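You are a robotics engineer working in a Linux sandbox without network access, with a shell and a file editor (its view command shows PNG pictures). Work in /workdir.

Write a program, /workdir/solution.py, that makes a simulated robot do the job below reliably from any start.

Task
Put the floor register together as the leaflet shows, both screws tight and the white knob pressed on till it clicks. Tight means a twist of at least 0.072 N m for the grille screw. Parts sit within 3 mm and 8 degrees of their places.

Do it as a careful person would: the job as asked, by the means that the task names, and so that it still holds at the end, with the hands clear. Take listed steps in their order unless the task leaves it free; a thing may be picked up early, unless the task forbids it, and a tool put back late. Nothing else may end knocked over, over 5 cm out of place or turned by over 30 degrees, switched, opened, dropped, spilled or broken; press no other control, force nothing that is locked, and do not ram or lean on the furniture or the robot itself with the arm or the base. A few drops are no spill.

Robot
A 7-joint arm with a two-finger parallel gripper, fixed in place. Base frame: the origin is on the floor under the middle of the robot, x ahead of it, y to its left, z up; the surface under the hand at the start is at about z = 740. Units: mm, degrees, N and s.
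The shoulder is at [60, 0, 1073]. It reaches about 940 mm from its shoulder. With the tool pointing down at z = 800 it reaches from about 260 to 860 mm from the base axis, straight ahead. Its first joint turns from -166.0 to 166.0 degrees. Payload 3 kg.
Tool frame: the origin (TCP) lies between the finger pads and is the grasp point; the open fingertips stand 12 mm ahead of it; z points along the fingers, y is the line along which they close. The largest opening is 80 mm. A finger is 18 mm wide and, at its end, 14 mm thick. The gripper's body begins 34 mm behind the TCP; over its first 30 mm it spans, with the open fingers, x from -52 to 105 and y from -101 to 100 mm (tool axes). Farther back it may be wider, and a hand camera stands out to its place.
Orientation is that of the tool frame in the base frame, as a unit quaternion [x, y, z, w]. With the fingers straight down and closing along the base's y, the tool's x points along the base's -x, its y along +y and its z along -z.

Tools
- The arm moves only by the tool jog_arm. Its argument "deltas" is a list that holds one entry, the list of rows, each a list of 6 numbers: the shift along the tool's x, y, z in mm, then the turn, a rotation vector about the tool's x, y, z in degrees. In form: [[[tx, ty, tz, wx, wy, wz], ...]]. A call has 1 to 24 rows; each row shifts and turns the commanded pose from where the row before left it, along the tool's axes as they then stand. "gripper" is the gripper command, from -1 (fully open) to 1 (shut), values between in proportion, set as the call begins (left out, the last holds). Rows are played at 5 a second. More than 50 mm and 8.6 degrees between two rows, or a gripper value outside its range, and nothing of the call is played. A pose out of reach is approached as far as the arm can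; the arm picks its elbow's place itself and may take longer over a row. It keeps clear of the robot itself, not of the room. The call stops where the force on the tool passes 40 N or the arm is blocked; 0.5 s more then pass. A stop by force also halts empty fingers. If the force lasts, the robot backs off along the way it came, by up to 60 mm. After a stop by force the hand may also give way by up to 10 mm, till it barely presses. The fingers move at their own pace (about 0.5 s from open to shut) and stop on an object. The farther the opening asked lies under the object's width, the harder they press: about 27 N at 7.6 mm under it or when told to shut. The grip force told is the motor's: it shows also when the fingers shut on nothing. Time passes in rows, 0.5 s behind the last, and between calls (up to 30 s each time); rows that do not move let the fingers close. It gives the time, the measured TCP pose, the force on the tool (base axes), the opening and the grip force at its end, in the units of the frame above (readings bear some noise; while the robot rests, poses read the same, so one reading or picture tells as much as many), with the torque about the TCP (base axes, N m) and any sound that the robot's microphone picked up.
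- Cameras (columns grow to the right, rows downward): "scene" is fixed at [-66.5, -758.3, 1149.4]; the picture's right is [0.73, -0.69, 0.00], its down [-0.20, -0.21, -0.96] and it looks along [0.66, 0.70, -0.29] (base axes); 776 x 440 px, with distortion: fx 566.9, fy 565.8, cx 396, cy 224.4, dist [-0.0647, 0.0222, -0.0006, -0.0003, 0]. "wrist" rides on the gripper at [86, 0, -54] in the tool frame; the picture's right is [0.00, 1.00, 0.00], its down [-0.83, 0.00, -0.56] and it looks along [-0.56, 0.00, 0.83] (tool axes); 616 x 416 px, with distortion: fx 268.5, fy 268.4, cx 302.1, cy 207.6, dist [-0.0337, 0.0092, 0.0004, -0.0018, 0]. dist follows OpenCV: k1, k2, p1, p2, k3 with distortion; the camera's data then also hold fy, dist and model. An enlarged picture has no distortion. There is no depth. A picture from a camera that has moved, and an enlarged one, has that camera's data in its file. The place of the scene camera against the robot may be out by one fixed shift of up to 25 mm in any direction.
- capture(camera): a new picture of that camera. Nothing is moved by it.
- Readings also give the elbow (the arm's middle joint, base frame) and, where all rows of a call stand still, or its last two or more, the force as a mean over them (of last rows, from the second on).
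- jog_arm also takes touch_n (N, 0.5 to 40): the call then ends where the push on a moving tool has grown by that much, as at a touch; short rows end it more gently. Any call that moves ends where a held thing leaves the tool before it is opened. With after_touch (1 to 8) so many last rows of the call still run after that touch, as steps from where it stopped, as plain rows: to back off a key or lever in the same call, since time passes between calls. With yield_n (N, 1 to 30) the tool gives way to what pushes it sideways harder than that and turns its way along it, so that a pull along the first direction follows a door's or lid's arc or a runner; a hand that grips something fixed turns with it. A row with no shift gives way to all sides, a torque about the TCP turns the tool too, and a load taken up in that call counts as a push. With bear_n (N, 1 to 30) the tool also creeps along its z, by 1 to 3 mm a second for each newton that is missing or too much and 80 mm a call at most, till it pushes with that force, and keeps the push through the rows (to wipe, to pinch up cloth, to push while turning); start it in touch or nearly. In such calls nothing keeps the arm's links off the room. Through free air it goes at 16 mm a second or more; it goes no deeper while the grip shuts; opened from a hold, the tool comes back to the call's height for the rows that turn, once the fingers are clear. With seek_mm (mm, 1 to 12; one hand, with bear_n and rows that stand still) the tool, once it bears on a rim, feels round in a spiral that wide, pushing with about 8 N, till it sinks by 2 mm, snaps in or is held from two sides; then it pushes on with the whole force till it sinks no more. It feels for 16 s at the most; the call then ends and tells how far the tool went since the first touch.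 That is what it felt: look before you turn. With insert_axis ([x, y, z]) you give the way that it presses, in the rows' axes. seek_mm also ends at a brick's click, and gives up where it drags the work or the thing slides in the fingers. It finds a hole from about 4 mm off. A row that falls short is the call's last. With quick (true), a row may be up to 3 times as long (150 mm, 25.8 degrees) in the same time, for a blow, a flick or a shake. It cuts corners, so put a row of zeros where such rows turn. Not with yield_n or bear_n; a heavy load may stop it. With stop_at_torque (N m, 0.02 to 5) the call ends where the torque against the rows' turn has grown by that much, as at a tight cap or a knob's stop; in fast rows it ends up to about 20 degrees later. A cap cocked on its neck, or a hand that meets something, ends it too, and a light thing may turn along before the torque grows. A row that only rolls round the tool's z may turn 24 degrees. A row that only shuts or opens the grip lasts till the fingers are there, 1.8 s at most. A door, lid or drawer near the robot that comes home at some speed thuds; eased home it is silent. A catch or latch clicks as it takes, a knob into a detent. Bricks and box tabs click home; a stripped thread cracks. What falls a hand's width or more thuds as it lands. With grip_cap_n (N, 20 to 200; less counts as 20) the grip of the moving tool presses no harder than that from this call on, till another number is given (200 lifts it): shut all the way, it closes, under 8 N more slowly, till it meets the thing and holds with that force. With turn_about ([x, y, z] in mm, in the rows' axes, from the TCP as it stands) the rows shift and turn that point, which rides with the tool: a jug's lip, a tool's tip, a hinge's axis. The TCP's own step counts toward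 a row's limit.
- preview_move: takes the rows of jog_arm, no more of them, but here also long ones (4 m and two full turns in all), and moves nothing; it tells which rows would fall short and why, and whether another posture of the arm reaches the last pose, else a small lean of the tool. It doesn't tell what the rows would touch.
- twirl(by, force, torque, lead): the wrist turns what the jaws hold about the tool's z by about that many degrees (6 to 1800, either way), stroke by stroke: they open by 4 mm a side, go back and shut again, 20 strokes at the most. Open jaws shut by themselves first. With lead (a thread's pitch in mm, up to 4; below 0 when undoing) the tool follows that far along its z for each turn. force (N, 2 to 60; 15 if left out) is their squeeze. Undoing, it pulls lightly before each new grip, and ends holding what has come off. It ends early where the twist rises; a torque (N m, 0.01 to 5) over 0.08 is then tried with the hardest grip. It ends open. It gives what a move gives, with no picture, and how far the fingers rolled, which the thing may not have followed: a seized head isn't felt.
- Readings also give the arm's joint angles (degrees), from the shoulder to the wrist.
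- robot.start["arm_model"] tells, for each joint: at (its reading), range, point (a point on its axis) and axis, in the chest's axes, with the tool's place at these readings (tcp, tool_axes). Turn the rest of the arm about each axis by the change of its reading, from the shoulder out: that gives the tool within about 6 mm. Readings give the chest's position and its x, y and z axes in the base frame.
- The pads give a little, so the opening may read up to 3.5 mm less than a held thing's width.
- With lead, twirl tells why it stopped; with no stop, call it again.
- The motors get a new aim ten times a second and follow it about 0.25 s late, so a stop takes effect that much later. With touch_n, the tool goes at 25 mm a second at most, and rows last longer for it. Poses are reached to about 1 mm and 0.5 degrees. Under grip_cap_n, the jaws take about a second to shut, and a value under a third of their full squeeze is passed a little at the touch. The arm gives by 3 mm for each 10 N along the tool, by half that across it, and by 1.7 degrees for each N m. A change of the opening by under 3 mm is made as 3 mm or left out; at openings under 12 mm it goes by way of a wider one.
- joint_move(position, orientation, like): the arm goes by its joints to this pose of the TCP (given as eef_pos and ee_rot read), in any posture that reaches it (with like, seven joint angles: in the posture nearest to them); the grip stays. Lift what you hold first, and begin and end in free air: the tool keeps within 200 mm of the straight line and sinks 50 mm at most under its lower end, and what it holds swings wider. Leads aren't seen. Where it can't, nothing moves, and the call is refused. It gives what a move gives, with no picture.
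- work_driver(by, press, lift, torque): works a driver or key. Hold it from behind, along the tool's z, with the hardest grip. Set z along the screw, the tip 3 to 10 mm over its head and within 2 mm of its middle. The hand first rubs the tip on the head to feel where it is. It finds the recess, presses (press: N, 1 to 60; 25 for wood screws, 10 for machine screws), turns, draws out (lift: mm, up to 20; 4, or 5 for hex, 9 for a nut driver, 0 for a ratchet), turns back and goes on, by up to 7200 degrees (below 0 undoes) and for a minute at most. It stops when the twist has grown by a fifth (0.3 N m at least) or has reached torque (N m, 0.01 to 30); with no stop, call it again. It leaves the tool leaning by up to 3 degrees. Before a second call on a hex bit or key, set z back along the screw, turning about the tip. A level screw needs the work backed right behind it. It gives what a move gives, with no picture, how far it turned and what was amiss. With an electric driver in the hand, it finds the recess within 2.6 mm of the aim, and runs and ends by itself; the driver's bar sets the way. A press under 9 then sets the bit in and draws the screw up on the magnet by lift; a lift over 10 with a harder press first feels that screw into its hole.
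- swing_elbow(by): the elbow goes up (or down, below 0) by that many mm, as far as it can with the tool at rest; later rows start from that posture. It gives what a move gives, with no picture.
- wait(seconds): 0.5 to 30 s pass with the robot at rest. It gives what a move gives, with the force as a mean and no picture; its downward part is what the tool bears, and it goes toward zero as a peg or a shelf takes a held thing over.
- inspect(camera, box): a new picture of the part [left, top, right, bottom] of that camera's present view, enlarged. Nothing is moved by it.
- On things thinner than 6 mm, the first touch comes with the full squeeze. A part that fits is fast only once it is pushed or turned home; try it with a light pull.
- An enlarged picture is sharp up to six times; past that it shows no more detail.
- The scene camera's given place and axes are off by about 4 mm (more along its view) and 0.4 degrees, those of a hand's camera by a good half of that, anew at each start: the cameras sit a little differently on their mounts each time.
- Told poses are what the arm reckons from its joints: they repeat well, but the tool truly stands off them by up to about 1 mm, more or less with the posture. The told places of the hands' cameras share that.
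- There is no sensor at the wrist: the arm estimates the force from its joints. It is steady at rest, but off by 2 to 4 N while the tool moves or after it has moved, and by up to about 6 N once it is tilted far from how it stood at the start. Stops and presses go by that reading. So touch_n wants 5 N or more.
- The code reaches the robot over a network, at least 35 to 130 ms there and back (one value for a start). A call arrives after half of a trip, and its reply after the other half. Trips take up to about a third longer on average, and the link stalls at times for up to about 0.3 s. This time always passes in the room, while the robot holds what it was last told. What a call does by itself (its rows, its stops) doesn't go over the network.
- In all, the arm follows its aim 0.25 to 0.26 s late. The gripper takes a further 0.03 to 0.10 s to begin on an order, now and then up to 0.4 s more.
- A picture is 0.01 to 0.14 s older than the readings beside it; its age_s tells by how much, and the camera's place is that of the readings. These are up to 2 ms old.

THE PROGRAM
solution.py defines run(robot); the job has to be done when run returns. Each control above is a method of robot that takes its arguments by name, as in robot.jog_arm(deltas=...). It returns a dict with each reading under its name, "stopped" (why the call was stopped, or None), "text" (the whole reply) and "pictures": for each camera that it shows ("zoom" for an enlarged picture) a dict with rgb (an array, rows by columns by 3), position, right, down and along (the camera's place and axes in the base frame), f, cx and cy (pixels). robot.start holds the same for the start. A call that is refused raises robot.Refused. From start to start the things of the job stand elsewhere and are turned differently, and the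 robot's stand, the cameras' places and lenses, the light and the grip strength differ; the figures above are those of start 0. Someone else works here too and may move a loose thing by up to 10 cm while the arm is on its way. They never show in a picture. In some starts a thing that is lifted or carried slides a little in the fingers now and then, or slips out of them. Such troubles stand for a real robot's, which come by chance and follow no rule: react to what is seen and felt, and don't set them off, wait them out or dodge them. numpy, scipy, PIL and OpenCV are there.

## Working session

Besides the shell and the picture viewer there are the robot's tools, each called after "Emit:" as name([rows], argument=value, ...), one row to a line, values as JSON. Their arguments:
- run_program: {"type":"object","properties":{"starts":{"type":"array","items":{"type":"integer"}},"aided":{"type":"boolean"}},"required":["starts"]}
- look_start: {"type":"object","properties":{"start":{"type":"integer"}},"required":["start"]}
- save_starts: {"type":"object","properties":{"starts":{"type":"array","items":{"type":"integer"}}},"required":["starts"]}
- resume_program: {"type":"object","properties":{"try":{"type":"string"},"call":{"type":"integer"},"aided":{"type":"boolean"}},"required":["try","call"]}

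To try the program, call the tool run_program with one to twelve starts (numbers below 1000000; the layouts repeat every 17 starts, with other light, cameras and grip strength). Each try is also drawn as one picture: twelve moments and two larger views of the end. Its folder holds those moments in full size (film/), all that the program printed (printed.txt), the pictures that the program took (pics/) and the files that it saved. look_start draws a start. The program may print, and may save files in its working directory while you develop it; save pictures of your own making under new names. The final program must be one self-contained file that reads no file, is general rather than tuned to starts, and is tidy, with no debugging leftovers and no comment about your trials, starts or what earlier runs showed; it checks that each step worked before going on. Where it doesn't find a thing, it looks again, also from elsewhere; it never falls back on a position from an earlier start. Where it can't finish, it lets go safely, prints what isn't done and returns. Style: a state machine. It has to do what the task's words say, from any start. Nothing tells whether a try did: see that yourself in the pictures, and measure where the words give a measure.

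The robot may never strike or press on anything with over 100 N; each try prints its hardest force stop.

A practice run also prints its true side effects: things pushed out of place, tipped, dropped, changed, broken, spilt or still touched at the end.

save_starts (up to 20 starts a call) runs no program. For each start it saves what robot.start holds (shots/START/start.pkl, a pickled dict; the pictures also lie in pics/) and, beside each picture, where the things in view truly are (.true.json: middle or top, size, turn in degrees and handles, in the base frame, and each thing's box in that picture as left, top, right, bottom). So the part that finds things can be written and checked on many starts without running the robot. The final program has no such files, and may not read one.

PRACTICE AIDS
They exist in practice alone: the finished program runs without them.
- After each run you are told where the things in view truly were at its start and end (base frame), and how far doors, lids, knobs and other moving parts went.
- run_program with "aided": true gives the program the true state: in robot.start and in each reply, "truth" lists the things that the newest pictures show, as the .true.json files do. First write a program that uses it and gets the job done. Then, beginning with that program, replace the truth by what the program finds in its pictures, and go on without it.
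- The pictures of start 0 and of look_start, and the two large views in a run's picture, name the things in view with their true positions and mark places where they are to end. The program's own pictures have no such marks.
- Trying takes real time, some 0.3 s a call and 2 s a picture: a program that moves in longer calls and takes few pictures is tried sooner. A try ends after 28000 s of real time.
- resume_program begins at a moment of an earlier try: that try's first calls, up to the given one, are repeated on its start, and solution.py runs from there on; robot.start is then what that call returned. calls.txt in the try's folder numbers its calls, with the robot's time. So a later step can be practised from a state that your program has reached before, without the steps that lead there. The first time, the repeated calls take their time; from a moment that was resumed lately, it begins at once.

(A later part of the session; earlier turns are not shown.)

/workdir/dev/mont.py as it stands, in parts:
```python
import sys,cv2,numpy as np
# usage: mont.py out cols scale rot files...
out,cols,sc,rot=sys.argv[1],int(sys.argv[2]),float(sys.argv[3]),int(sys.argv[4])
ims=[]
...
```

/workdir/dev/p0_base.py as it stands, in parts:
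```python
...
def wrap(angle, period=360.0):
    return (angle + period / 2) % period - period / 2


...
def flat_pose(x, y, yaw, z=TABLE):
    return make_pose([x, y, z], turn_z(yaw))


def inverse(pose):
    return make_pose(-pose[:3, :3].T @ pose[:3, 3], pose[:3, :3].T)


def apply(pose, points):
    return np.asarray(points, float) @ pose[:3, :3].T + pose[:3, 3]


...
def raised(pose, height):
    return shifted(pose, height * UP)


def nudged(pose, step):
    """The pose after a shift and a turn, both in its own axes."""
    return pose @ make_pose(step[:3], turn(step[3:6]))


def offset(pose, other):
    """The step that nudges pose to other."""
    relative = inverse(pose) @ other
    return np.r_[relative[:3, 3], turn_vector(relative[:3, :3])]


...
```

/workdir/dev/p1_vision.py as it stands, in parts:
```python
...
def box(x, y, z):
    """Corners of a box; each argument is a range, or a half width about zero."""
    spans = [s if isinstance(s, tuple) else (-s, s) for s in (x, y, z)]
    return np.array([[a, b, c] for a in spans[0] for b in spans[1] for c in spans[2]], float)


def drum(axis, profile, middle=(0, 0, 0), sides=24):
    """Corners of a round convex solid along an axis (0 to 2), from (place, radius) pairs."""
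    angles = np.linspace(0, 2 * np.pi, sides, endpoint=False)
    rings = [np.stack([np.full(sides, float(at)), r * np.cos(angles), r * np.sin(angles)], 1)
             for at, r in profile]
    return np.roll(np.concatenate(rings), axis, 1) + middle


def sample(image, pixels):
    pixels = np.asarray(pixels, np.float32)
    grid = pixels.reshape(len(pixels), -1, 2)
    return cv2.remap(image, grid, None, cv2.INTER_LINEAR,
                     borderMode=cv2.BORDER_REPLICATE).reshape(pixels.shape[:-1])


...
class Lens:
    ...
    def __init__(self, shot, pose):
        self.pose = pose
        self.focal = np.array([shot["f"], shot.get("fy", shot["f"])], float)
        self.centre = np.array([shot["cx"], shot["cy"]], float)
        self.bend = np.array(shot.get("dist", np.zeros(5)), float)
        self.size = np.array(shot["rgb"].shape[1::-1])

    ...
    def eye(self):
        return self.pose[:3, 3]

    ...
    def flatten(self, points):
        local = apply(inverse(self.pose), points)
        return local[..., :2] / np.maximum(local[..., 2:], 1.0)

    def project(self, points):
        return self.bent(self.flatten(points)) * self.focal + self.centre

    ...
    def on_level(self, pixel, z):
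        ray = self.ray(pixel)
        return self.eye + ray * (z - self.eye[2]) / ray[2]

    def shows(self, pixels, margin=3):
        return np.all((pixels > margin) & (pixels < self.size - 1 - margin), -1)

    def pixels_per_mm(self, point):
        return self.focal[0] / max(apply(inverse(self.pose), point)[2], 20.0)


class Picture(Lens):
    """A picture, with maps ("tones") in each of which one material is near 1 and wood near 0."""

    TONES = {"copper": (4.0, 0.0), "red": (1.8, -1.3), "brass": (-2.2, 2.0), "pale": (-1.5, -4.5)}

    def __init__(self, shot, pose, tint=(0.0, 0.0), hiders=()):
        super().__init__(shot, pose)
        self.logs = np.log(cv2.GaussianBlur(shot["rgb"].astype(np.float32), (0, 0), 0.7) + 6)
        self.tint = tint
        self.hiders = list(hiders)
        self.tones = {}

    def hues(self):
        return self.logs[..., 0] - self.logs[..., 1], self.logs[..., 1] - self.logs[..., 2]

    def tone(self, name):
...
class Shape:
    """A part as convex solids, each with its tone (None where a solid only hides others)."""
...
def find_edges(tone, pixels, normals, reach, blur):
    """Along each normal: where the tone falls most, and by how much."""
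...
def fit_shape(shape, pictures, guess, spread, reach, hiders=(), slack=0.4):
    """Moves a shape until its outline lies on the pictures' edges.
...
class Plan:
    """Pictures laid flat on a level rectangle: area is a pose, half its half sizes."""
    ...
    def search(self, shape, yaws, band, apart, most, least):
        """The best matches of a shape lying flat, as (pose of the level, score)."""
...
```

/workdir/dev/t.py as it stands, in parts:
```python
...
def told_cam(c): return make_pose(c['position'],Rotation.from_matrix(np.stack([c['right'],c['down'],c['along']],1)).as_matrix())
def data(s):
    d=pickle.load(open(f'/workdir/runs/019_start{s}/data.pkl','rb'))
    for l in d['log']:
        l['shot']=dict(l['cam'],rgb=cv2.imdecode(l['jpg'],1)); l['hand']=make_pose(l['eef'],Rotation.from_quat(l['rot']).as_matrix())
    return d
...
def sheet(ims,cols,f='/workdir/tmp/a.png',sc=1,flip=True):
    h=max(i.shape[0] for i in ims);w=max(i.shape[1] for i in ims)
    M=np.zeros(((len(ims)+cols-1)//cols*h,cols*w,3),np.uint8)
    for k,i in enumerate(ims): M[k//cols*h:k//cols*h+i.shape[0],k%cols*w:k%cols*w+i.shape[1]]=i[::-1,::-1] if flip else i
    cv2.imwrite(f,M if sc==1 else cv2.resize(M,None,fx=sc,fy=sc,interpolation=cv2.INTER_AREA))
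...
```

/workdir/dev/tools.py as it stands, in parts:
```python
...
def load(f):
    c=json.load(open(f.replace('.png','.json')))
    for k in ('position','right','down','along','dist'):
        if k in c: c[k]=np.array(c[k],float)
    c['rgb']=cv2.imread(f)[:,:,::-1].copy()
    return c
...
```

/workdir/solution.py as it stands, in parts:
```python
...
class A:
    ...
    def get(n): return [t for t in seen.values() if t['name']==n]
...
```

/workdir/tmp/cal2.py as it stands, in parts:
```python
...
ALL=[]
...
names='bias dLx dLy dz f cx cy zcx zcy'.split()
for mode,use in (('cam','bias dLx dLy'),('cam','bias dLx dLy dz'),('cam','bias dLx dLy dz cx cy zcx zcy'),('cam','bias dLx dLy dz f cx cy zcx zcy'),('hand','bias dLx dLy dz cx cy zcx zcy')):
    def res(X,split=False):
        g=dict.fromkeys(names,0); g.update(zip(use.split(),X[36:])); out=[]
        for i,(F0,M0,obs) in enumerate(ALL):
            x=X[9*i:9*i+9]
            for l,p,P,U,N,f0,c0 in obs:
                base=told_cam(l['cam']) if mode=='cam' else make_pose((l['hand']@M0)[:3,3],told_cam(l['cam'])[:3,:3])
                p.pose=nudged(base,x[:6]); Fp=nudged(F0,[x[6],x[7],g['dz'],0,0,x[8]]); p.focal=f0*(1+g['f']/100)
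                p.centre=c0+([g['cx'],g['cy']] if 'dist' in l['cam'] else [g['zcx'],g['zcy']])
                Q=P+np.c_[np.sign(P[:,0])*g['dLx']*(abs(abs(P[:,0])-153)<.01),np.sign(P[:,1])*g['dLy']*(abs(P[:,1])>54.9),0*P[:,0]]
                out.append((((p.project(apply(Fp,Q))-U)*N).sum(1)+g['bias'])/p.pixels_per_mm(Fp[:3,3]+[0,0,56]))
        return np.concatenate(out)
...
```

```bash
cd /workdir; cat >> tmp/cal2.py <<'E'
E
python3 - <<'E'
s=open('/workdir/tmp/cal2.py').read()
a,b=s.split("for mode,use in")
b=b.split('\n',1)[1]
s=a+"for mode,use in (('hand','bias dLx dLy'),):\n"+b.replace("g.update(","g.update(dz=-.8,cx=CV,cy=CV,zcx=CV,zcy=CV); g.update(")
s="import sys\nCV=float(sys.argv[1])\n"+s+'''
import matplotlib; matplotlib.use('Agg'); import matplotlib.pyplot as plt
''' if False else "import sys\nCV=float(sys.argv[1])\n"+s
s+='''
im=np.full((900,900,3),255,np.uint8)
for i,st in enumerate((1,9,11,14)):
    d=data(st); M=nudged(ALL[i][1],r.x[9*i:9*i+6]); print(st,'mount',M[:3,3])
    for l in d['log']:
        if l['tag'] not in('tile','survey'): continue
        p=Picture(l['shot'],M); p.centre=p.centre+CV; w=l['width']/2; out=[]
        for sg in (1,-1):
            P=np.array([[7,sg*(w+y),12] for y in np.arange(2,9,.5)]); px=p.project(P); n=np.tile([0,-1.],(len(px),1))
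            g,fa=find_edges(p.tone('dark'),px,n,3*p.pixels_per_mm(P[0]),1); u=px+g[:,None]*n
            Q=np.array([p.on_level(q,12) for q in u]); out.append(np.median(Q[:,0]) if p.shows(u).all() else np.nan)
            P=np.array([[-9,sg*w,z] for z in np.arange(-6,14,.25)]+[[x,sg*w,12] for x in np.arange(-9,9,.25)]); px=p.project(P); n=np.tile([-sg,0.],(len(px),1))
            g,fa=find_edges(p.tone('dark'),px,n,2.5*p.pixels_per_mm(P[0]),1); u=px+g[:,None]*n
            R=np.array([p.ray(q) for q in u]); Q=p.eye+R*((sg*w-p.eye[1])/R[:,1])[:,None]
            out.append(np.sort(np.abs(p.flatten(Q)[:,0]))[3]*100)
            if l['tag']=='tile':
                for q,f in zip(Q,fa):
                    if f>.3: cv2.circle(im,(int(450+q[0]*30),int(400+q[2]*30)),2 if sg>0 else 1,[(255,0,0),(0,160,0),(0,0,255),(0,0,0)][i],-1)
        print('  ',l['tag'],np.array(out))
cv2.rectangle(im,(450-270,400-270),(450+270,400+360),(180,180,180))
cv2.imwrite('/workdir/tmp/a.png',im)
'''
open('/workdir/tmp/cal3.py','w').write(s)
E
python3 tmp/cal3.py -0.5 | head -20; python3 tmp/cal3.py 0
```

```text
hand {'bias': -0.39, 'dLx': -0.09, 'dLy': -0.05} 0.282
[[ 1.37 -2.17  1.82 -0.26 -0.26  0.03 -0.    0.15  0.09]
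 [ 0.17 -1.24  0.35 -0.2  -0.11 -0.06  0.6  -0.33  0.02]
 [ 0.54 -0.82  1.88 -0.23  0.1   0.04  0.25 -0.15 -0.02]
 [-0.08 -2.07 -0.73 -0.15  0.21  0.21  0.1  -0.06 -0.12]]
1 mount [ 85.64   1.11 -52.43]
   survey [ 7.22 37.97  6.79 38.38]
   survey [ 7.24 37.99  6.82 38.39]
   tile [ 7.31 37.93  6.93 38.31]
   tile [ 7.28 37.95  6.98 38.27]
   tile [ 7.13 37.81  6.98 38.27]
9 mount [ 86.83   0.57 -53.03]
   survey [ 7.95 37.23  7.4  38.1 ]
   survey [ 7.93 37.06  7.39 38.1 ]
   tile [ 8.07 37.15  7.55 38.07]
   tile [ 8.08 37.16  7.58 38.06]
   tile [ 9.77 34.97  7.54 38.08]
11 mount [ 85.94   1.01 -52.59]
   survey [ 7.31 37.02  6.88 39.48]
   survey [ 7.33 37.04  6.89 39.47]
hand {'bias': -0.44, 'dLx': -0.05, 'dLy': -0.02} 0.312
[[ 1.49 -2.18  1.8  -0.34 -0.18  0.   -0.12  0.16  0.11]
 [ 0.3  -1.27  0.34 -0.29 -0.04 -0.1   0.5  -0.31  0.06]
 [ 0.68 -0.88  1.85 -0.32  0.17  0.02  0.16 -0.14 -0.01]
 [ 0.02 -2.08 -0.76 -0.23  0.29  0.19 -0.02 -0.05 -0.1 ]]
1 mount [ 85.66   1.23 -52.44]
   survey [ 7.27 37.78  6.85 38.57]
   survey [ 7.3  37.81  6.88 38.57]
   tile [ 7.22 37.83  6.85 38.4 ]
   tile [ 7.2  37.86  6.89 38.36]
   tile [ 7.05 37.72  6.89 38.37]
9 mount [ 86.86   0.71 -53.02]
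   survey [ 8.02 37.04  7.45 38.29]
   survey [ 8.   35.08  7.43 38.28]
   tile [ 8.02 37.06  7.46 38.16]
   tile [ 8.02 37.07  7.49 38.15]
   tile [ 9.74 34.81  7.45 38.17]
11 mount [ 86.01   1.15 -52.59]
   survey [ 7.42 36.83  6.97 39.67]
   survey [ 7.43 36.85  6.97 39.66]
   tile [ 7.37 34.3   7.08 39.41]
   tile [ 7.39 36.86  7.09 39.38]
   tile [ 7.44 35.84  7.11 38.3 ]
14 mount [ 87.3   -0.42 -54.32]
   survey [ 6.85 37.21  7.   37.36]
   survey [ 6.85 37.23  7.02 37.33]
   tile [ 6.93 37.26  7.02 37.11]
   tile [ 6.87 37.23  7.02 37.17]
   tile [ 6.86 37.21  7.02 37.12]
```

View /workdir/tmp/a.png

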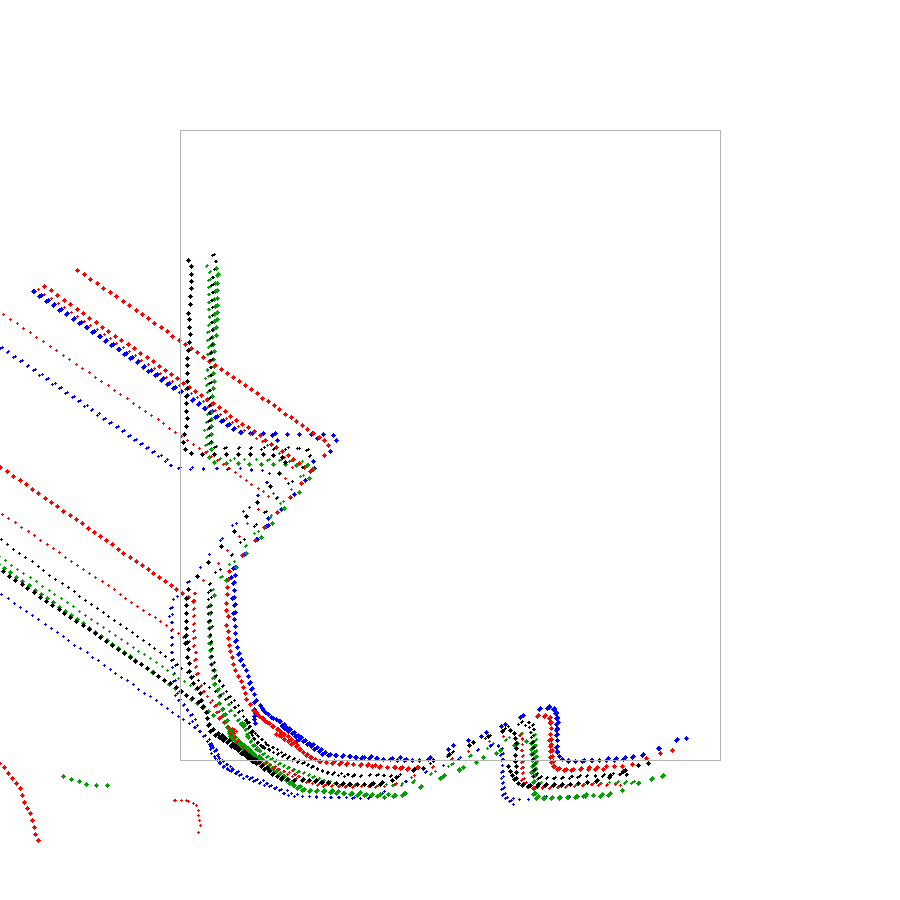

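```bash
cd /workdir; sed -i 's/self.centre = np.array(\[shot\["cx"\], shot\["cy"\]\], float)/self.centre = np.array([shot["cx"], shot["cy"]], float) - 0.5/' dev/p1_vision.py; cat > tmp/l.py <<'E'
exec(open('/workdir/dev/t.py').read())
ims=[]
for s,i in ((9,1),(11,0),(14,9),(1,4)):
    d=data(s); l=d['log'][i]; F=[t for t in d['truth'] if t['name']=='register frame'][0]; F0=flat_pose(*F['centre'][:2],F['yaw'])
    p=Picture(l['shot'],told_cam(l['cam'])); g=apply(F0,np.stack(np.meshgrid(np.arange(-450,450,10.),np.arange(-250,100,10.),[0]),-1).reshape(-1,3)); px=p.project(g); px=px[p.shows(px)]
    p.tint=[float(np.median(sample(h,px))) for h in p.hues()]; print(p.tint)
    im=l['shot']['rgb'][:,:,::-1].copy()
    T=[t for t in d['truth'] if t['name']=='leaflet'][0]; P=flat_pose(*T['centre'][:2],T['yaw']); print(T)
    for a,b in (((-210,-96.5,0),(210,-96.5,0)),((-210,-96.5,0),(-210,37,265)),((210,-96.5,0),(210,37,265))):
        q=p.project(apply(P,np.linspace(a,b,30)))
        for u in q[p.shows(q)]: cv2.circle(im,tuple(int(round(v)) for v in u),1,(0,255,0),-1)
    ims+= [im]+[np.dstack([np.clip(80+p.tone(n)*150,0,255).astype(np.uint8)]*3) for n in ('pale','dark')]
sheet(ims,3,sc=.85)
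E
python3 tmp/l.py
```

```text
[0.12881618738174438, 0.26271307468414307]
{'name': 'leaflet', 'centre': [810.0, 83.0, 873.0], 'size': [420.0, 193.0, 265.0], 'yaw': -91.0, 'tilt': 0, 'foot_top_z': [740.0, 1005.0]}
[0.17466139793395996, 0.2647864818572998]
{'name': 'leaflet', 'centre': [598.0, -459.0, 873.0], 'size': [420.0, 193.0, 265.0], 'yaw': -128.0, 'tilt': 0, 'foot_top_z': [740.0, 1005.0]}
[0.13827814161777496, 0.3034200966358185]
{'name': 'leaflet', 'centre': [850.0, 42.0, 873.0], 'size': [420.0, 193.0, 265.0], 'yaw': -89.0, 'tilt': 0, 'foot_top_z': [740.0, 1005.0]}
[0.125279039144516, 0.2480577826499939]
{'name': 'leaflet', 'centre': [795.0, 43.0, 873.0], 'size': [420.0, 193.0, 265.0], 'yaw': -91.0, 'tilt': 0, 'foot_top_z': [740.0, 1005.0]}
```

View /workdir/tmp/a.png

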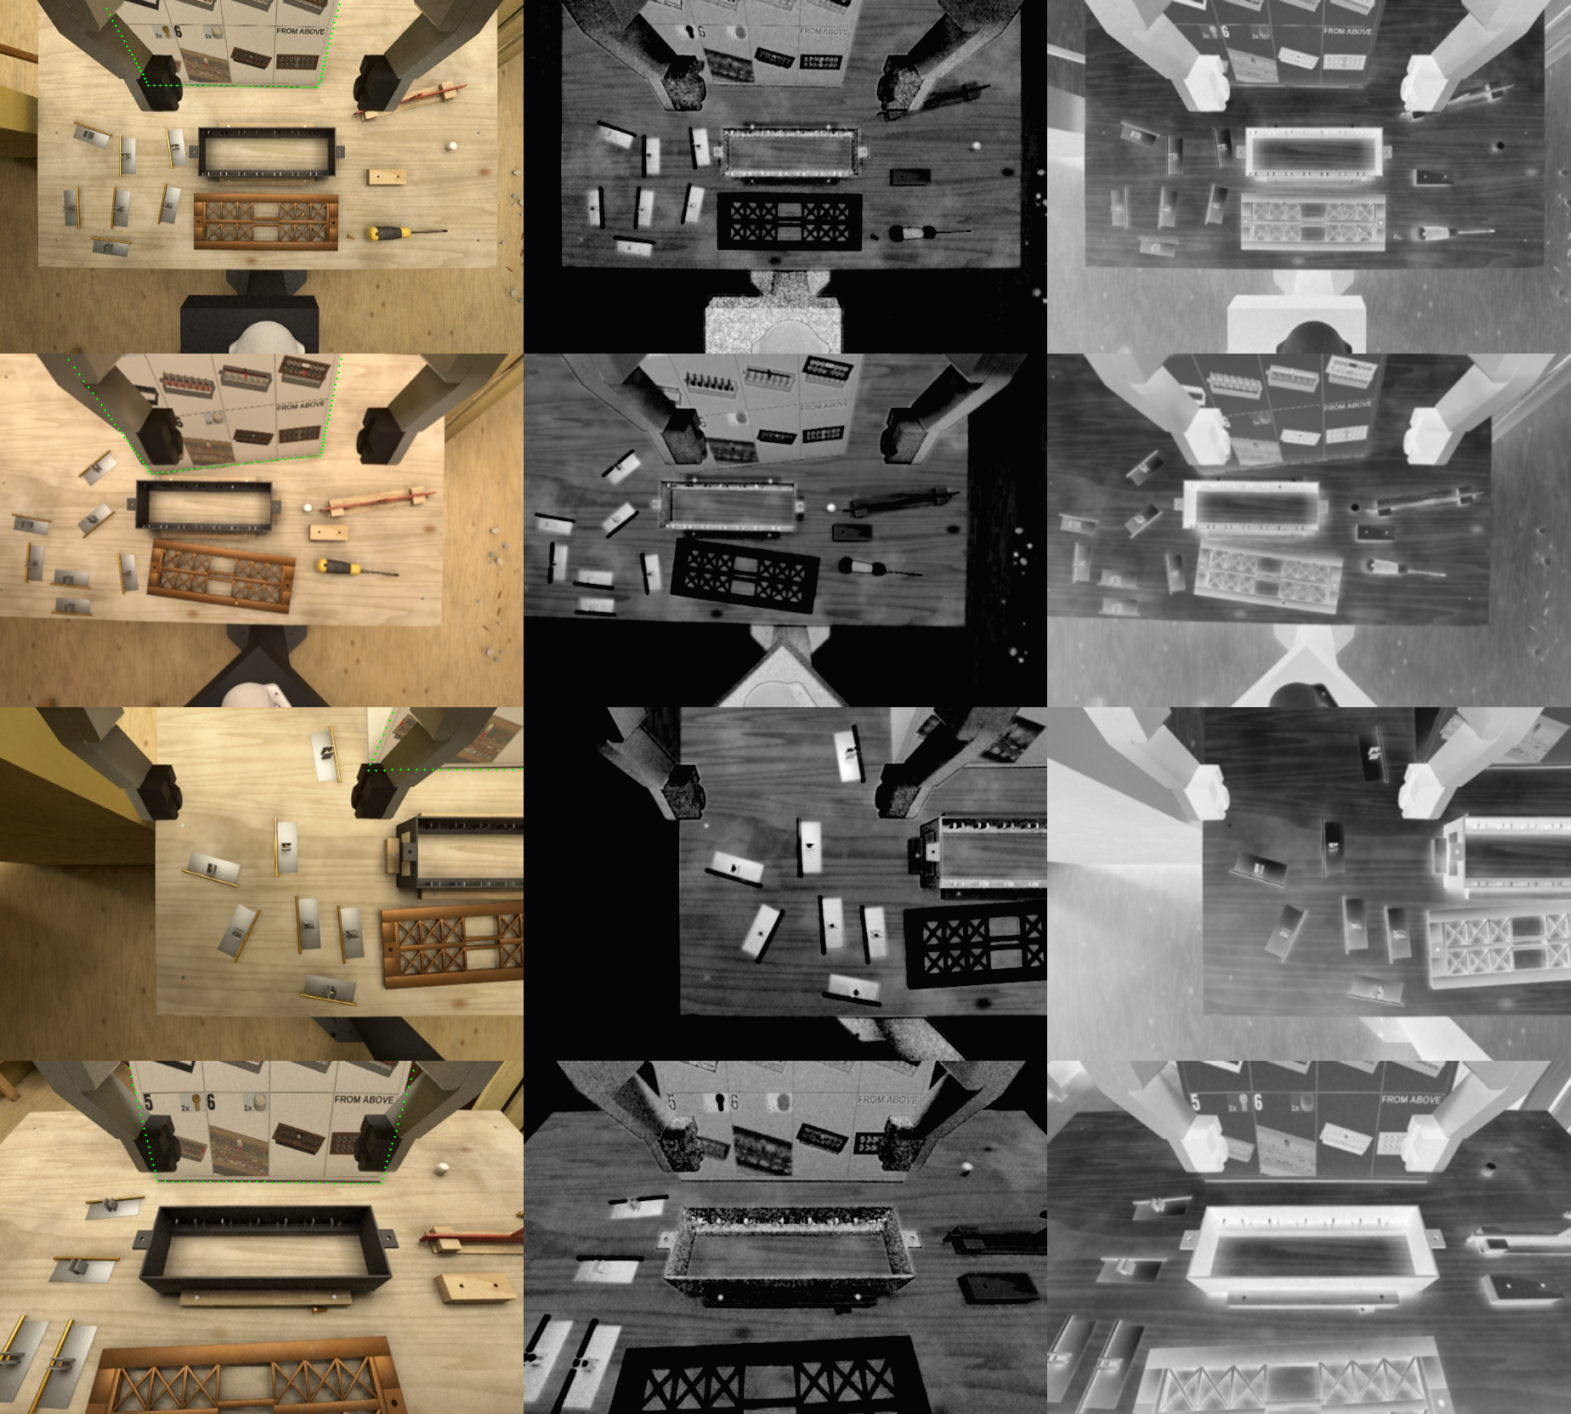

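```bash
cd /workdir; cat > tmp/l.py <<'E'
exec(open('/workdir/dev/t.py').read())
ims=[]
for s,i in ((9,9),(9,6),(14,0),(11,9)):
    d=data(s); l=d['log'][i]; F=[t for t in d['truth'] if t['name']=='register frame'][0]; F0=flat_pose(*F['centre'][:2],F['yaw'])
    p=Picture(l['shot'],told_cam(l['cam']))
    im=((l['shot']['rgb'][:,:,::-1]/255.)**.6*255).astype(np.uint8)
    print(apply(inverse(F0),p.eye))
    for a,b,c in (((-560,-290,0),(-560,400,0),(0,255,0)),((-700,50,-740),(-700,50,600),(255,0,0)),((-900,50,-740),(-900,50,600),(0,0,255)),((-1100,50,-740),(-1100,50,600),(255,0,255))):
        q=p.project(apply(F0,np.linspace(a,b,40)))
        for u in q[p.shows(q)]: cv2.circle(im,tuple(int(round(v)) for v in u),1,c,-1)
    ims+= [im]
sheet(ims,2,sc=1.2)
E
python3 tmp/l.py
```

```text
[-379.7  -51.1  400.5]
[ 25.4  -0.6 204.1]
[  60.3 -103.5  560.1]
[-377.1   -50.98  398.3 ]
```

View /workdir/tmp/a.png

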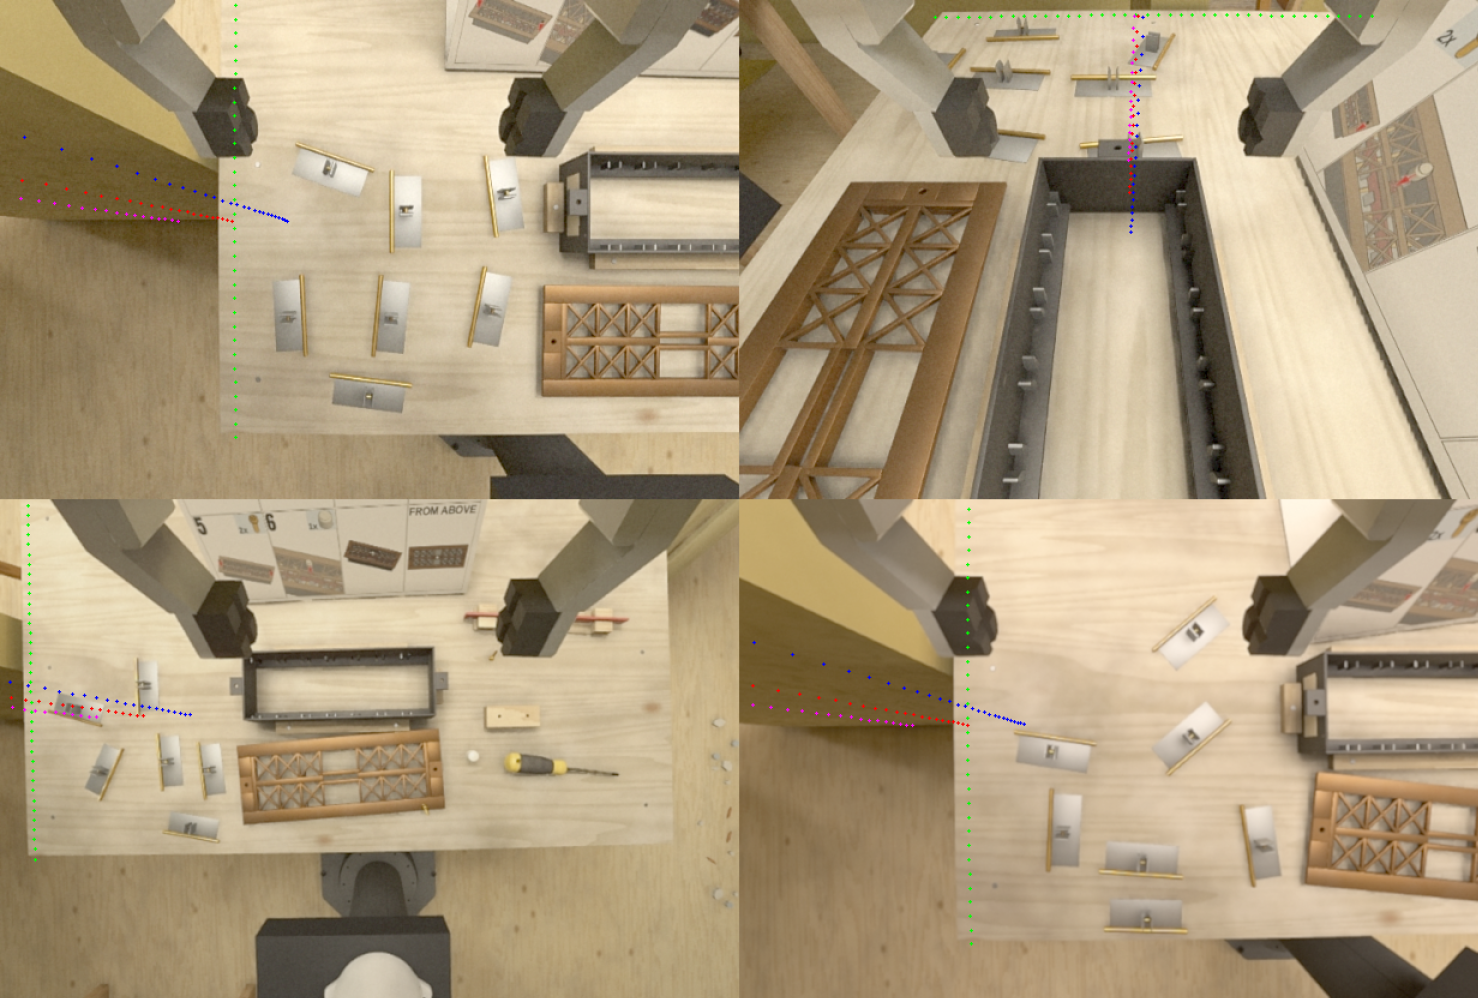

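```bash
cd /workdir; cat > tmp/l.py <<'E'
exec(open('/workdir/dev/t.py').read())
for s in range(17):
    T={}
    for f in glob.glob(f'shots/{s}/**/*.true.json',recursive=True):
        d=json.load(open(f))
        for t in (d if isinstance(d,list) else d.get('things',d.get('truth',[]))): T[(t['name'],tuple(t.get('centre',t.get('top',()))))]=t
    F=[t for t in T.values() if t['name']=='register frame']
    st=pickle.load(open(f'shots/{s}/start.pkl','rb'))
    if not F: print(s,'?',st['eef_pos'],[(t['name'],t['centre'][:2],t['yaw']) for t in T.values()][:6]); continue
    F0=flat_pose(*F[0]['centre'][:2],F[0]['yaw'])
    print(s,st['eef_pos'],apply(inverse(F0),[0,0,0])[:2],[(*apply(inverse(F0),t['centre'])[:2].round().astype(int).tolist(),int(wrap(t['yaw']-F[0]['yaw']))) for t in T.values() if t['name']=='louver'])
print(st.keys()); print(st['arm_model'])
E
python3 tmp/l.py
```

```text
0 [510.1, -90.9, 1054.0] [  50. -595.] [(-194, -154, -10), (-302, -125, 78), (-381, -213, 95), (-446, -99, -7), (-466, 57, 86), (-264, 92, -92), (-320, -3, 145)]
1 [451.4, 258.1, 1074.0] [  50. -545.] [(-244, -145, -2), (-311, -139, -1), (-381, -143, 1), (-485, -155, 75), (-485, 18, 36), (-265, 94, -83), (-273, -21, -91)]
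2 [373.5, 91.0, 1077.1] [ 150. -545.] [(-222, -145, 4), (-302, -160, -156), (-403, -86, -24), (-497, -214, 130), (-263, 111, 91), (-297, 14, 79), (-384, 137, -173)]
3 [408.5, -64.9, 999.6] [  50.2  -545.18] [(-264, -151, -16), (-373, -112, 112), (-501, -56, -131), (-453, -235, -78), (-262, -7, 155), (-291, 121, 92), (-363, 0, -159)]
4 [409.7, -69.8, 1042.3] [  50. -595.] [(-231, -143, 17), (-270, 220, -22), (-162, 109, 98), (-429, -7, 151), (-354, -205, -15), (-269, 5, 56), (-464, -208, -90)]
5 ? [303.7, 470.2, 1101.7] [('louver', [454.0, 423.0], 151.0), ('louver', [585.0, 428.0], -74.0), ('louver', [431.0, 528.0], -81.0), ('louver', [453.0, 649.0], -165.0), ('louver', [792.0, 437.0], 50.0), ('louver', [566.0, 612.0], -70.0)]
6 ? [359.2, 397.1, 1073.2] [('louver', [449.0, 350.0], -100.0), ('louver', [357.0, 564.0], -111.0), ('louver', [330.0, 402.0], -40.0), ('louver', [487.0, 564.0], -134.0), ('louver', [573.0, 296.0], 36.0), ('louver', [695.0, 281.0], 7.0)]
7 [423.0, 296.9, 1091.6] [ -49.5  -644.88] [(-229, -54, -156), (-312, -155, 4), (-264, -250, 92), (-453, -112, 114), (-185, 97, -84), (-361, 147, -170), (-470, 34, 47)]
8 [426.8, -1.3, 995.5] [  -0. -545.] [(-293, 3, 144), (-370, -160, 57), (-496, -168, -137), (-469, -60, 81), (-315, 166, -116), (-449, 133, -102), (-140, 107, 97)]
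9 [517.3, 30.1, 1005.7] [  -0. -545.] [(-240, -125, -11), (-363, -135, -6), (-390, -231, -97), (-488, -134, -177), (-222, 17, 7), (-345, -4, 0), (-438, 47, -109)]
10 ? [220.1, 320.5, 1011.1] [('louver', [402.0, 327.0], -83.0), ('louver', [481.0, 446.0], -88.0), ('louver', [524.0, 583.0], -133.0), ('louver', [352.0, 441.0], 143.0), ('louver', [511.0, 342.0], 25.0), ('louver', [363.0, 583.0], 64.0)]
11 [392.9, -383.7, 1036.4] [ 149.91 -544.47] [(-200, -165, 8), (-344, -253, 88), (-347, -183, 85), (-443, -146, -3), (-455, -49, -99), (-287, -33, 130), (-281, 94, -50)]
12 ? [250.1, 371.7, 1049.2] [('louver', [487.0, 535.0], 157.0), ('louver', [353.0, 334.0], -15.0), ('louver', [671.0, 276.0], -7.0), ('louver', [374.0, 496.0], -18.0), ('louver', [497.0, 276.0], -103.0), ('louver', [524.0, 352.0], -91.0)]
13 [441.2, -12.8, 1029.6] [ 100. -545.] [(-222, -161, -161), (-348, -47, -2), (-385, -200, -20), (-488, -45, -46), (-245, -49, -116), (-258, 115, 92), (-257, 45, 78)]
14 [441.9, -8.8, 1011.8] [  50. -595.] [(-234, -135, 6), (-309, -119, 4), (-270, -235, 79), (-431, -132, 154), (-476, -22, 74), (-347, 16, 1), (-277, 178, -171)]
15 [461.5, -149.5, 1009.8] [  50. -545.] [(-227, -202, -22), (-326, -148, 17), (-443, -124, 17), (-516, -185, 3), (-193, 109, 71), (-241, -50, -2), (-355, 49, 73)]
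16 [474.3, 104.8, 1044.5] [ 200. -545.] [(-207, -192, 6), (-287, -203, 3), (-378, -215, 177), (-448, -160, -3), (-260, 11, -3), (-436, 68, -97), (-516, -86, -4)]
dict_keys(['stopped', 'text', 'time_s', 'eef_pos', 'ee_rot', 'ft_force', 'torque', 'grip_width', 'finger_force', 'joint angles', 'elbow', 'chest position', 'chest axes', 'pictures', 'arm_model'])
{'at': [13.13, -19.06, 1.04, 143.22, 0.46, 55.7, 14.02], 'range': [[-164.0, 164.0], [-99.0, 99.0], [-164.0, 164.0], [6.0, 174.0], [-164.0, 164.0], [-33.0, 179.0], [-209.0, 119.0]], 'point': [[60.0, 0.0, 0.0], [60.0, 0.0, 0.0], [-40.5, -23.4, 298.7], [35.1, -4.3, 325.6], [388.4, 83.7, 178.3], [388.4, 83.7, 178.3], [474.0, 104.9, 71.5]], 'axis': [[0.0, 0.0, 1.0], [-0.2272, 0.9739, 0.0], [-0.318, -0.0742, 0.9452], [-0.2439, 0.9698, -0.0059], [0.8033, 0.1986, -0.5615], [-0.2396, 0.9709, 0.0006], [0.0022, 0.0012, -1.0]], 'slides': [False, False, False, False, False, False, False], 'tcp': [474.3, 105.0, -28.5], 'tool_axes': [[-1.0, 0.0028, -0.0022], [0.0028, 1.0, 0.0012], [0.0022, 0.0012, -1.0]]}
```

```bash
cd /workdir; cat > dev/p2_parts.py <<'E'


# ---------------------------------------------------------------- the parts

def both_sides(tone, corners, axis):
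    return (tone, corners), (tone, corners * np.where(np.arange(3) == axis, -1, 1))


RIM_HEIGHT = 56.0
FRAME = Shape(("dark", box(153, 55, (0, RIM_HEIGHT))), ("dark", box(173, 14, (53, RIM_HEIGHT))),
              sharp=lambda points: points[:, 2] > 52.5)
FRAME_WALLS = Shape(*both_sides("dark", box(153, (46, 55), (0, RIM_HEIGHT)), 1),
                    *both_sides("dark", box((145, 153), 55, (0, RIM_HEIGHT)), 0))
LOUVER = Shape(("brass", drum(1, [(-51, 3), (51, 3)], (-17, 0, 3))),
               ("pale", box((-14, 20), 44, (0, 1.5))), (None, box(8.5, 6.5, (0, 21))))
BAR = Shape(("red", box(138, 2, (0, 20))), ("red", box(8, 2, (19, 44))),
            ("red", box(3, 2, (43, 54))))
GRILLE = Shape(*both_sides("copper", box(175, (47, 69), (6, 11)), 1),
               *both_sides("copper", box((146, 175), 69, (6, 11)), 0),
               *both_sides("copper", box(31, (5, 11), (6, 11)), 1),
               *both_sides("copper", box((30, 146), 5, (6, 11)), 0),
               *both_sides("copper", box((30, 34), 47, (6, 11)), 0))
KNOB = Shape(("pale", drum(2, [(0, 10), (15, 10), (18, 8)])))
# A screw's origin is the middle of its head; x runs toward its tip.
SCREW = Shape(("brass", drum(0, [(-2, 3.4), (-0.9, 4.3), (2, 4.3)])),
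              ("brass", drum(0, [(2, 2.35), (17, 2.35), (18, 1.7)])))
# The driver's origin is the point of its axis where it is gripped; x runs toward its tip.
DRIVER_TIP = np.array([180.0, 0.0, 0.0])
DRIVER = Shape(("brass", drum(0, [(-24, 7), (-21, 12.5), (-16, 15), (-8, 16.5)])),
               ("dark", drum(0, [(-8, 16.5), (25, 16.5), (56, 13)])),
               ("brass", drum(0, [(56, 13), (76, 13.5), (81, 10)])),
               ("dark", drum(0, [(166, 2.8), (175, 2.6), (180, 0.8)])))
BLOCK = Shape(("sallow", box(45, 18, (0, 19))))
LEAFLET = Shape(("pale", np.array([[x, y + back, z] for x in (-210, 210)
                                   for y, z in ((0, 0), (133, 265)) for back in (0, 4)], float)))
LEAFLET_FOOT = Shape(("pale", box(210, (0, 30), (0, 1))))


def fingertips(width):
    """The rounded ends of both fingers, in the tool's axes."""
    side = [(8.5, -9), (8.5, 8), (7.6, 11.1), (5.6, 12.3), (3, 12.5)]
    tip = np.array([[s * x, y, z] for x, z in side for s in (1, -1)
                    for y in (width / 2, width / 2 + 11)])
    return [tip, tip * [1, -1, 1]]


def finger_solids(width):
    """All of the fingers that can hide something from the wrist camera."""
    pad = box(9, (width / 2, width / 2 + 15), (-10, 12.5))
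    shank = box(11, (width / 2, width / 2 + 27), (-36, -9))
    return [solid * [1, side, 1] for solid in (pad, shank) for side in (1, -1)]
E
sed -i 's/    TONES = {"copper": (4.0, 0.0), "red": (1.8, -1.3), "brass": (-2.2, 2.0), "pale": (-1.5, -4.5)}/    TONES = {"copper": (4.0, 0.0), "red": (1.8, -1.3), "brass": (-2.2, 2.0),\n             "pale": (-1.5, -4.5), "sallow": (1.5, 4.5)}/' dev/p1_vision.py
cat >> dev/t.py <<'E'
def calibrate(shot,mount,width):
    tips=Shape(*[('dark',apply(inverse(mount),t)) for t in fingertips(width)],sharp=lambda p:(lambda q:(abs(q[:,1])<width/2+8)&(q[:,2]>-6))(apply(mount,p)))
    p=Picture(shot,np.eye(4)); f=fit_shape(tips,[p],np.eye(4),(3,3,4,0,0,.3),3,slack=.25)
    return mount@inverse(f.pose),f,p,tips
def prep(s):
    d=data(s); L=d['log']; M0=inverse(L[0]['hand'])@told_cam(L[0]['cam'])
    l=[l for l in L if l['tag']=='tile'][0]; M,f,_,_=calibrate(l['shot'],M0,l['width'])
    F=[t for t in d['truth'] if t['name']=='register frame'][0]; F0=flat_pose(*F['centre'][:2],F['yaw'])
    for l in L: l['pic']=Picture(l['shot'],l['hand']@M,hiders=[apply(l['hand'],c) for c in finger_solids(l['width'])])
    p=L[1]['pic']; g=apply(F0,np.stack(np.meshgrid(np.arange(-450,450,10.),np.arange(-250,100,10.),[0]),-1).reshape(-1,3)); px=p.project(g); px=px[p.shows(px)]
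    tint=[float(np.median(sample(h,px))) for h in p.hues()]
    for l in L: l['pic'].tint=tint
    d['F']=F0; d['M']=M; d['tag']=lambda t:[l for l in L if l['tag']==t]; d['T']=lambda n:[t for t in d['truth'] if t['name']==n]
    return d
E
cat > tmp/l.py <<'E'
exec(open('/workdir/dev/t.py').read())
ims=[]
for s in (1,9,11,14):
    d=prep(s); M0=inverse(d['log'][0]['hand'])@told_cam(d['log'][0]['cam'])
    for l in d['tag']('tile')+d['tag']('survey')[:1]:
        M,f,p,tips=calibrate(l['shot'],M0,l['width']); print(s,l['tag'],M[:3,3],offset(M0,M)[5].round(2),round(f.score,2),f.count)
    f=fit_shape(FRAME,[d['tag']('frame')[0]['pic']],d['F'],(5,5,5,0,0,2),6); print(' frame',offset(d['F'],f.pose),f.score)
    for l in d['tag']('cal')[3:]:
        f=fit_shape(FRAME,[l['pic']],d['F'],(5,5,0,0,0,2),6); print(' frame near',offset(d['F'],f.pose),f.score)
    t0=time.time()
    pics=[l['pic'] for l in d['tag']('survey')+d['tag']('over')[1:]]
    for name,shape,z,yaws,band,apart,most in (('louver',LOUVER,2,range(0,360,6),6,40,8),('tie bar',BAR,22,range(0,180,2),8,100,2),('floor grille',GRILLE,11,range(0,180,2),8,100,2),('slide knob',KNOB,12,[0],6,30,3),('cross screwdriver',DRIVER,16,range(0,360,4),8,80,2),('screw block',BLOCK,15,range(0,180,10),6,60,3),('leaflet',LEAFLET_FOOT,0,range(-30,31,2),20,30,3),('register frame',FRAME_WALLS,50,range(0,180,3),14,100,2)):
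        plan=Plan(pics,raised(d['F'],z),(560,270),2.0); t0=time.time()
        ms=plan.search(shape,yaws,band,apart,most,0.02)
        out=[]
        for pose,sc in ms:
            T=min(d['T'](name),key=lambda t:np.linalg.norm(np.array(t['centre'][:2])-pose[:2,3])); o=offset(flat_pose(*T['centre'][:2],T['yaw']),pose)
            out.append(f'{sc:.2f}({o[0]:.0f},{o[1]:.0f},{o[5]:.0f})')
        print('  ',name,*out,f'{time.time()-t0:.1f}s')
E
python3 tmp/l.py
```

```text
1 tile [ 85.05   0.39 -53.03] 0.1 0.89 66
1 tile [ 85.05   0.4  -53.02] 0.08 0.8 101
1 tile [ 85.13   0.36 -53.03] 0.02 0.75 100
1 survey [ 84.98   0.41 -52.84] 0.1 0.81 68
 frame [-1.12 -0.86 -1.07  0.    0.   -0.03] 0.832579185520362
 frame near [ 2.03 -0.27  0.    0.    0.    0.29] 0.5384615384615384
 frame near [ 0.06 -1.74  0.    0.    0.    0.04] 0.7472118959107806
 frame near [-3.3  -0.2   0.    0.    0.    0.04] 0.5342465753424658
   louver 0.42(-2,3,3) 0.39(-1,-3,1) 0.38(-2,-3,2) 0.36(-1,-3,-1) 0.32(-2,-1,0) 0.24(-0,-42,3) 0.23(-2,39,1) 0.22(-1,37,2) 0.9s
   tie bar 0.54(-5,-0,179) 0.38(95,-0,1) 0.6s
   floor grille 0.73(-2,-1,0) 0.32(98,-0,0) 0.7s
   slide knob 0.74(2,2,-111) 0.52(48,676,-111) 0.51(-59,653,-111) 0.0s
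   cross screwdriver 0.43(-84,-3,3) 0.16(-405,-1,171) 1.4s
   screw block 0.67(-474,-165,90) 0.66(-158,-153,90) 0.54(-238,-183,0) 0.2s
   leaflet 0.41(-112,-304,-3) 0.39(-142,-303,-3) 0.38(29,-11,1) 0.2s
   register frame 0.41(-2,-6,0) 0.24(-12,-188,3) 0.4s
9 tile [ 86.02   0.72 -53.87] 0.13 0.88 67
9 tile [ 86.09   0.72 -53.92] 0.11 0.81 129
9 tile [ 85.46   1.2  -54.2 ] 0.79 0.58 131
9 survey [ 85.98   0.72 -53.74] 0.11 0.83 66
 frame [ 0.02 -0.17 -0.98  0.    0.   -0.1 ] 0.8981900452488688
 frame near [ 1.71 -0.55  0.    0.    0.   -0.09] 0.5495495495495496
 frame near [-0.87 -0.51  0.    0.    0.   -0.05] 0.7686567164179104
 frame near [-1.02 -0.52  0.    0.    0.   -0.13] 0.6547085201793722
   louver 0.47(-1,-0,1) 0.45(0,-1,-1) 0.42(-1,-2,0) 0.41(-0,-1,-1) 0.41(-1,-1,0) 0.39(0,2,-3) 0.30(-1,-41,-1) 0.26(-0,-40,1) 0.9s
   tie bar 0.62(-4,-2,0) 0.42(97,-3,0) 0.7s
   floor grille 0.71(0,-1,1) 0.32(-100,-1,1) 0.7s
   slide knob 0.54(1,0,-78) 0.53(-161,841,-78) 0.53(-309,891,-78) 0.0s
   cross screwdriver 0.46(-84,1,-1) 0.14(-394,-25,175) 1.4s
   screw block 0.63(-138,-135,90) 0.62(-452,-87,90) 0.56(-420,-157,0) 0.2s
   leaflet 0.33(135,-317,1) 0.30(103,-317,1) 0.29(41,-318,1) 0.2s
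   register frame 0.43(-2,-4,0) 0.24(4,-164,0) 0.5s
11 tile [ 85.15   1.28 -53.07] 0.17 0.89 76
11 tile [ 85.15   1.29 -53.08] 0.18 0.86 94
11 tile [ 85.15   1.27 -53.1 ] 0.19 0.78 90
11 survey [ 85.02   1.29 -52.83] 0.19 0.84 68
 frame [ 0.91 -0.75 -0.9   0.    0.    0.03] 0.8438914027149321
 frame near [ 2.07 -0.57  0.    0.    0.   -0.09] 0.5405405405405406
 frame near [-0.71 -1.67  0.    0.    0.    0.02] 0.44649446494464945
 frame near [-2.12 -0.23  0.    0.    0.   -0.18] 0.5772727272727273
   louver 0.39(-1,1,-1) 0.31(1,-2,3) 0.27(0,1,-2) 0.25(-1,-39,-1) 0.23(-1,1,3) 0.23(-1,45,-1) 0.21(-2,3,2) 0.20(1,-42,3) 1.1s
   tie bar 0.58(-0,-1,0) 0.35(105,-2,0) 0.8s
   floor grille 0.65(2,0,-179) 0.28(103,3,-179) 0.7s
   slide knob 0.62(2,0,-97) 0.53(26,658,-97) 0.49(45,497,-97) 0.0s
   cross screwdriver 0.47(-80,2,-9) 0.13(-246,-61,59) 2.2s
   screw block 0.61(-100,-149,80) 0.59(-416,-117,80) 0.56(-148,243,170) 0.2s
   leaflet 0.24(-285,-433,-7) 0.23(-320,-425,-5) 0.23(-344,-360,-9) 0.2s
   register frame 0.39(4,-6,0) 0.25(2,-110,0) 0.5s
14 tile [ 86.89   0.21 -54.76] 0.21 0.9 67
14 tile [ 86.97   0.21 -54.81] 0.2 0.78 130
14 tile [ 86.98   0.21 -54.82] 0.19 0.81 129
14 survey [ 86.83   0.19 -54.59] 0.19 0.81 64
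 frame [ 1.25 -0.3  -0.91  0.    0.   -0.12] 0.7714932126696833
 frame near [ 1.19 -0.72  0.    0.    0.   -0.3 ] 0.6355555555555555
 frame near [-0.44 -0.87  0.    0.    0.   -0.17] 0.7723880597014925
 frame near [-1.18 -0.69  0.    0.    0.   -0.28] 0.57847533632287
   louver 0.54(-1,-2,-1) 0.39(0,1,0) 0.36(-2,1,-4) 0.36(1,-1,2) 0.31(1,41,-1) 0.30(-1,-2,5) 0.27(1,-43,-1) 0.26(0,-42,-1) 1.0s
   tie bar 0.59(3,-2,-179) 0.41(103,-1,-179) 0.7s
   floor grille 0.67(1,-0,1) 0.29(101,3,1) 0.7s
   slide knob 0.56(2,1,-127) 0.53(135,-32,-127) 0.53(298,357,-127) 0.0s
   cross screwdriver 0.47(-80,1,-0) 0.15(-219,-47,104) 1.4s
   screw block 0.66(-230,281,160) 0.60(-126,275,0) 0.59(-138,-117,90) 0.2s
   leaflet 0.30(-0,-11,1) 0.30(53,-306,-1) 0.29(-30,-12,1) 0.2s
   register frame 0.42(2,-6,0) 0.24(4,94,177) 0.4s
```

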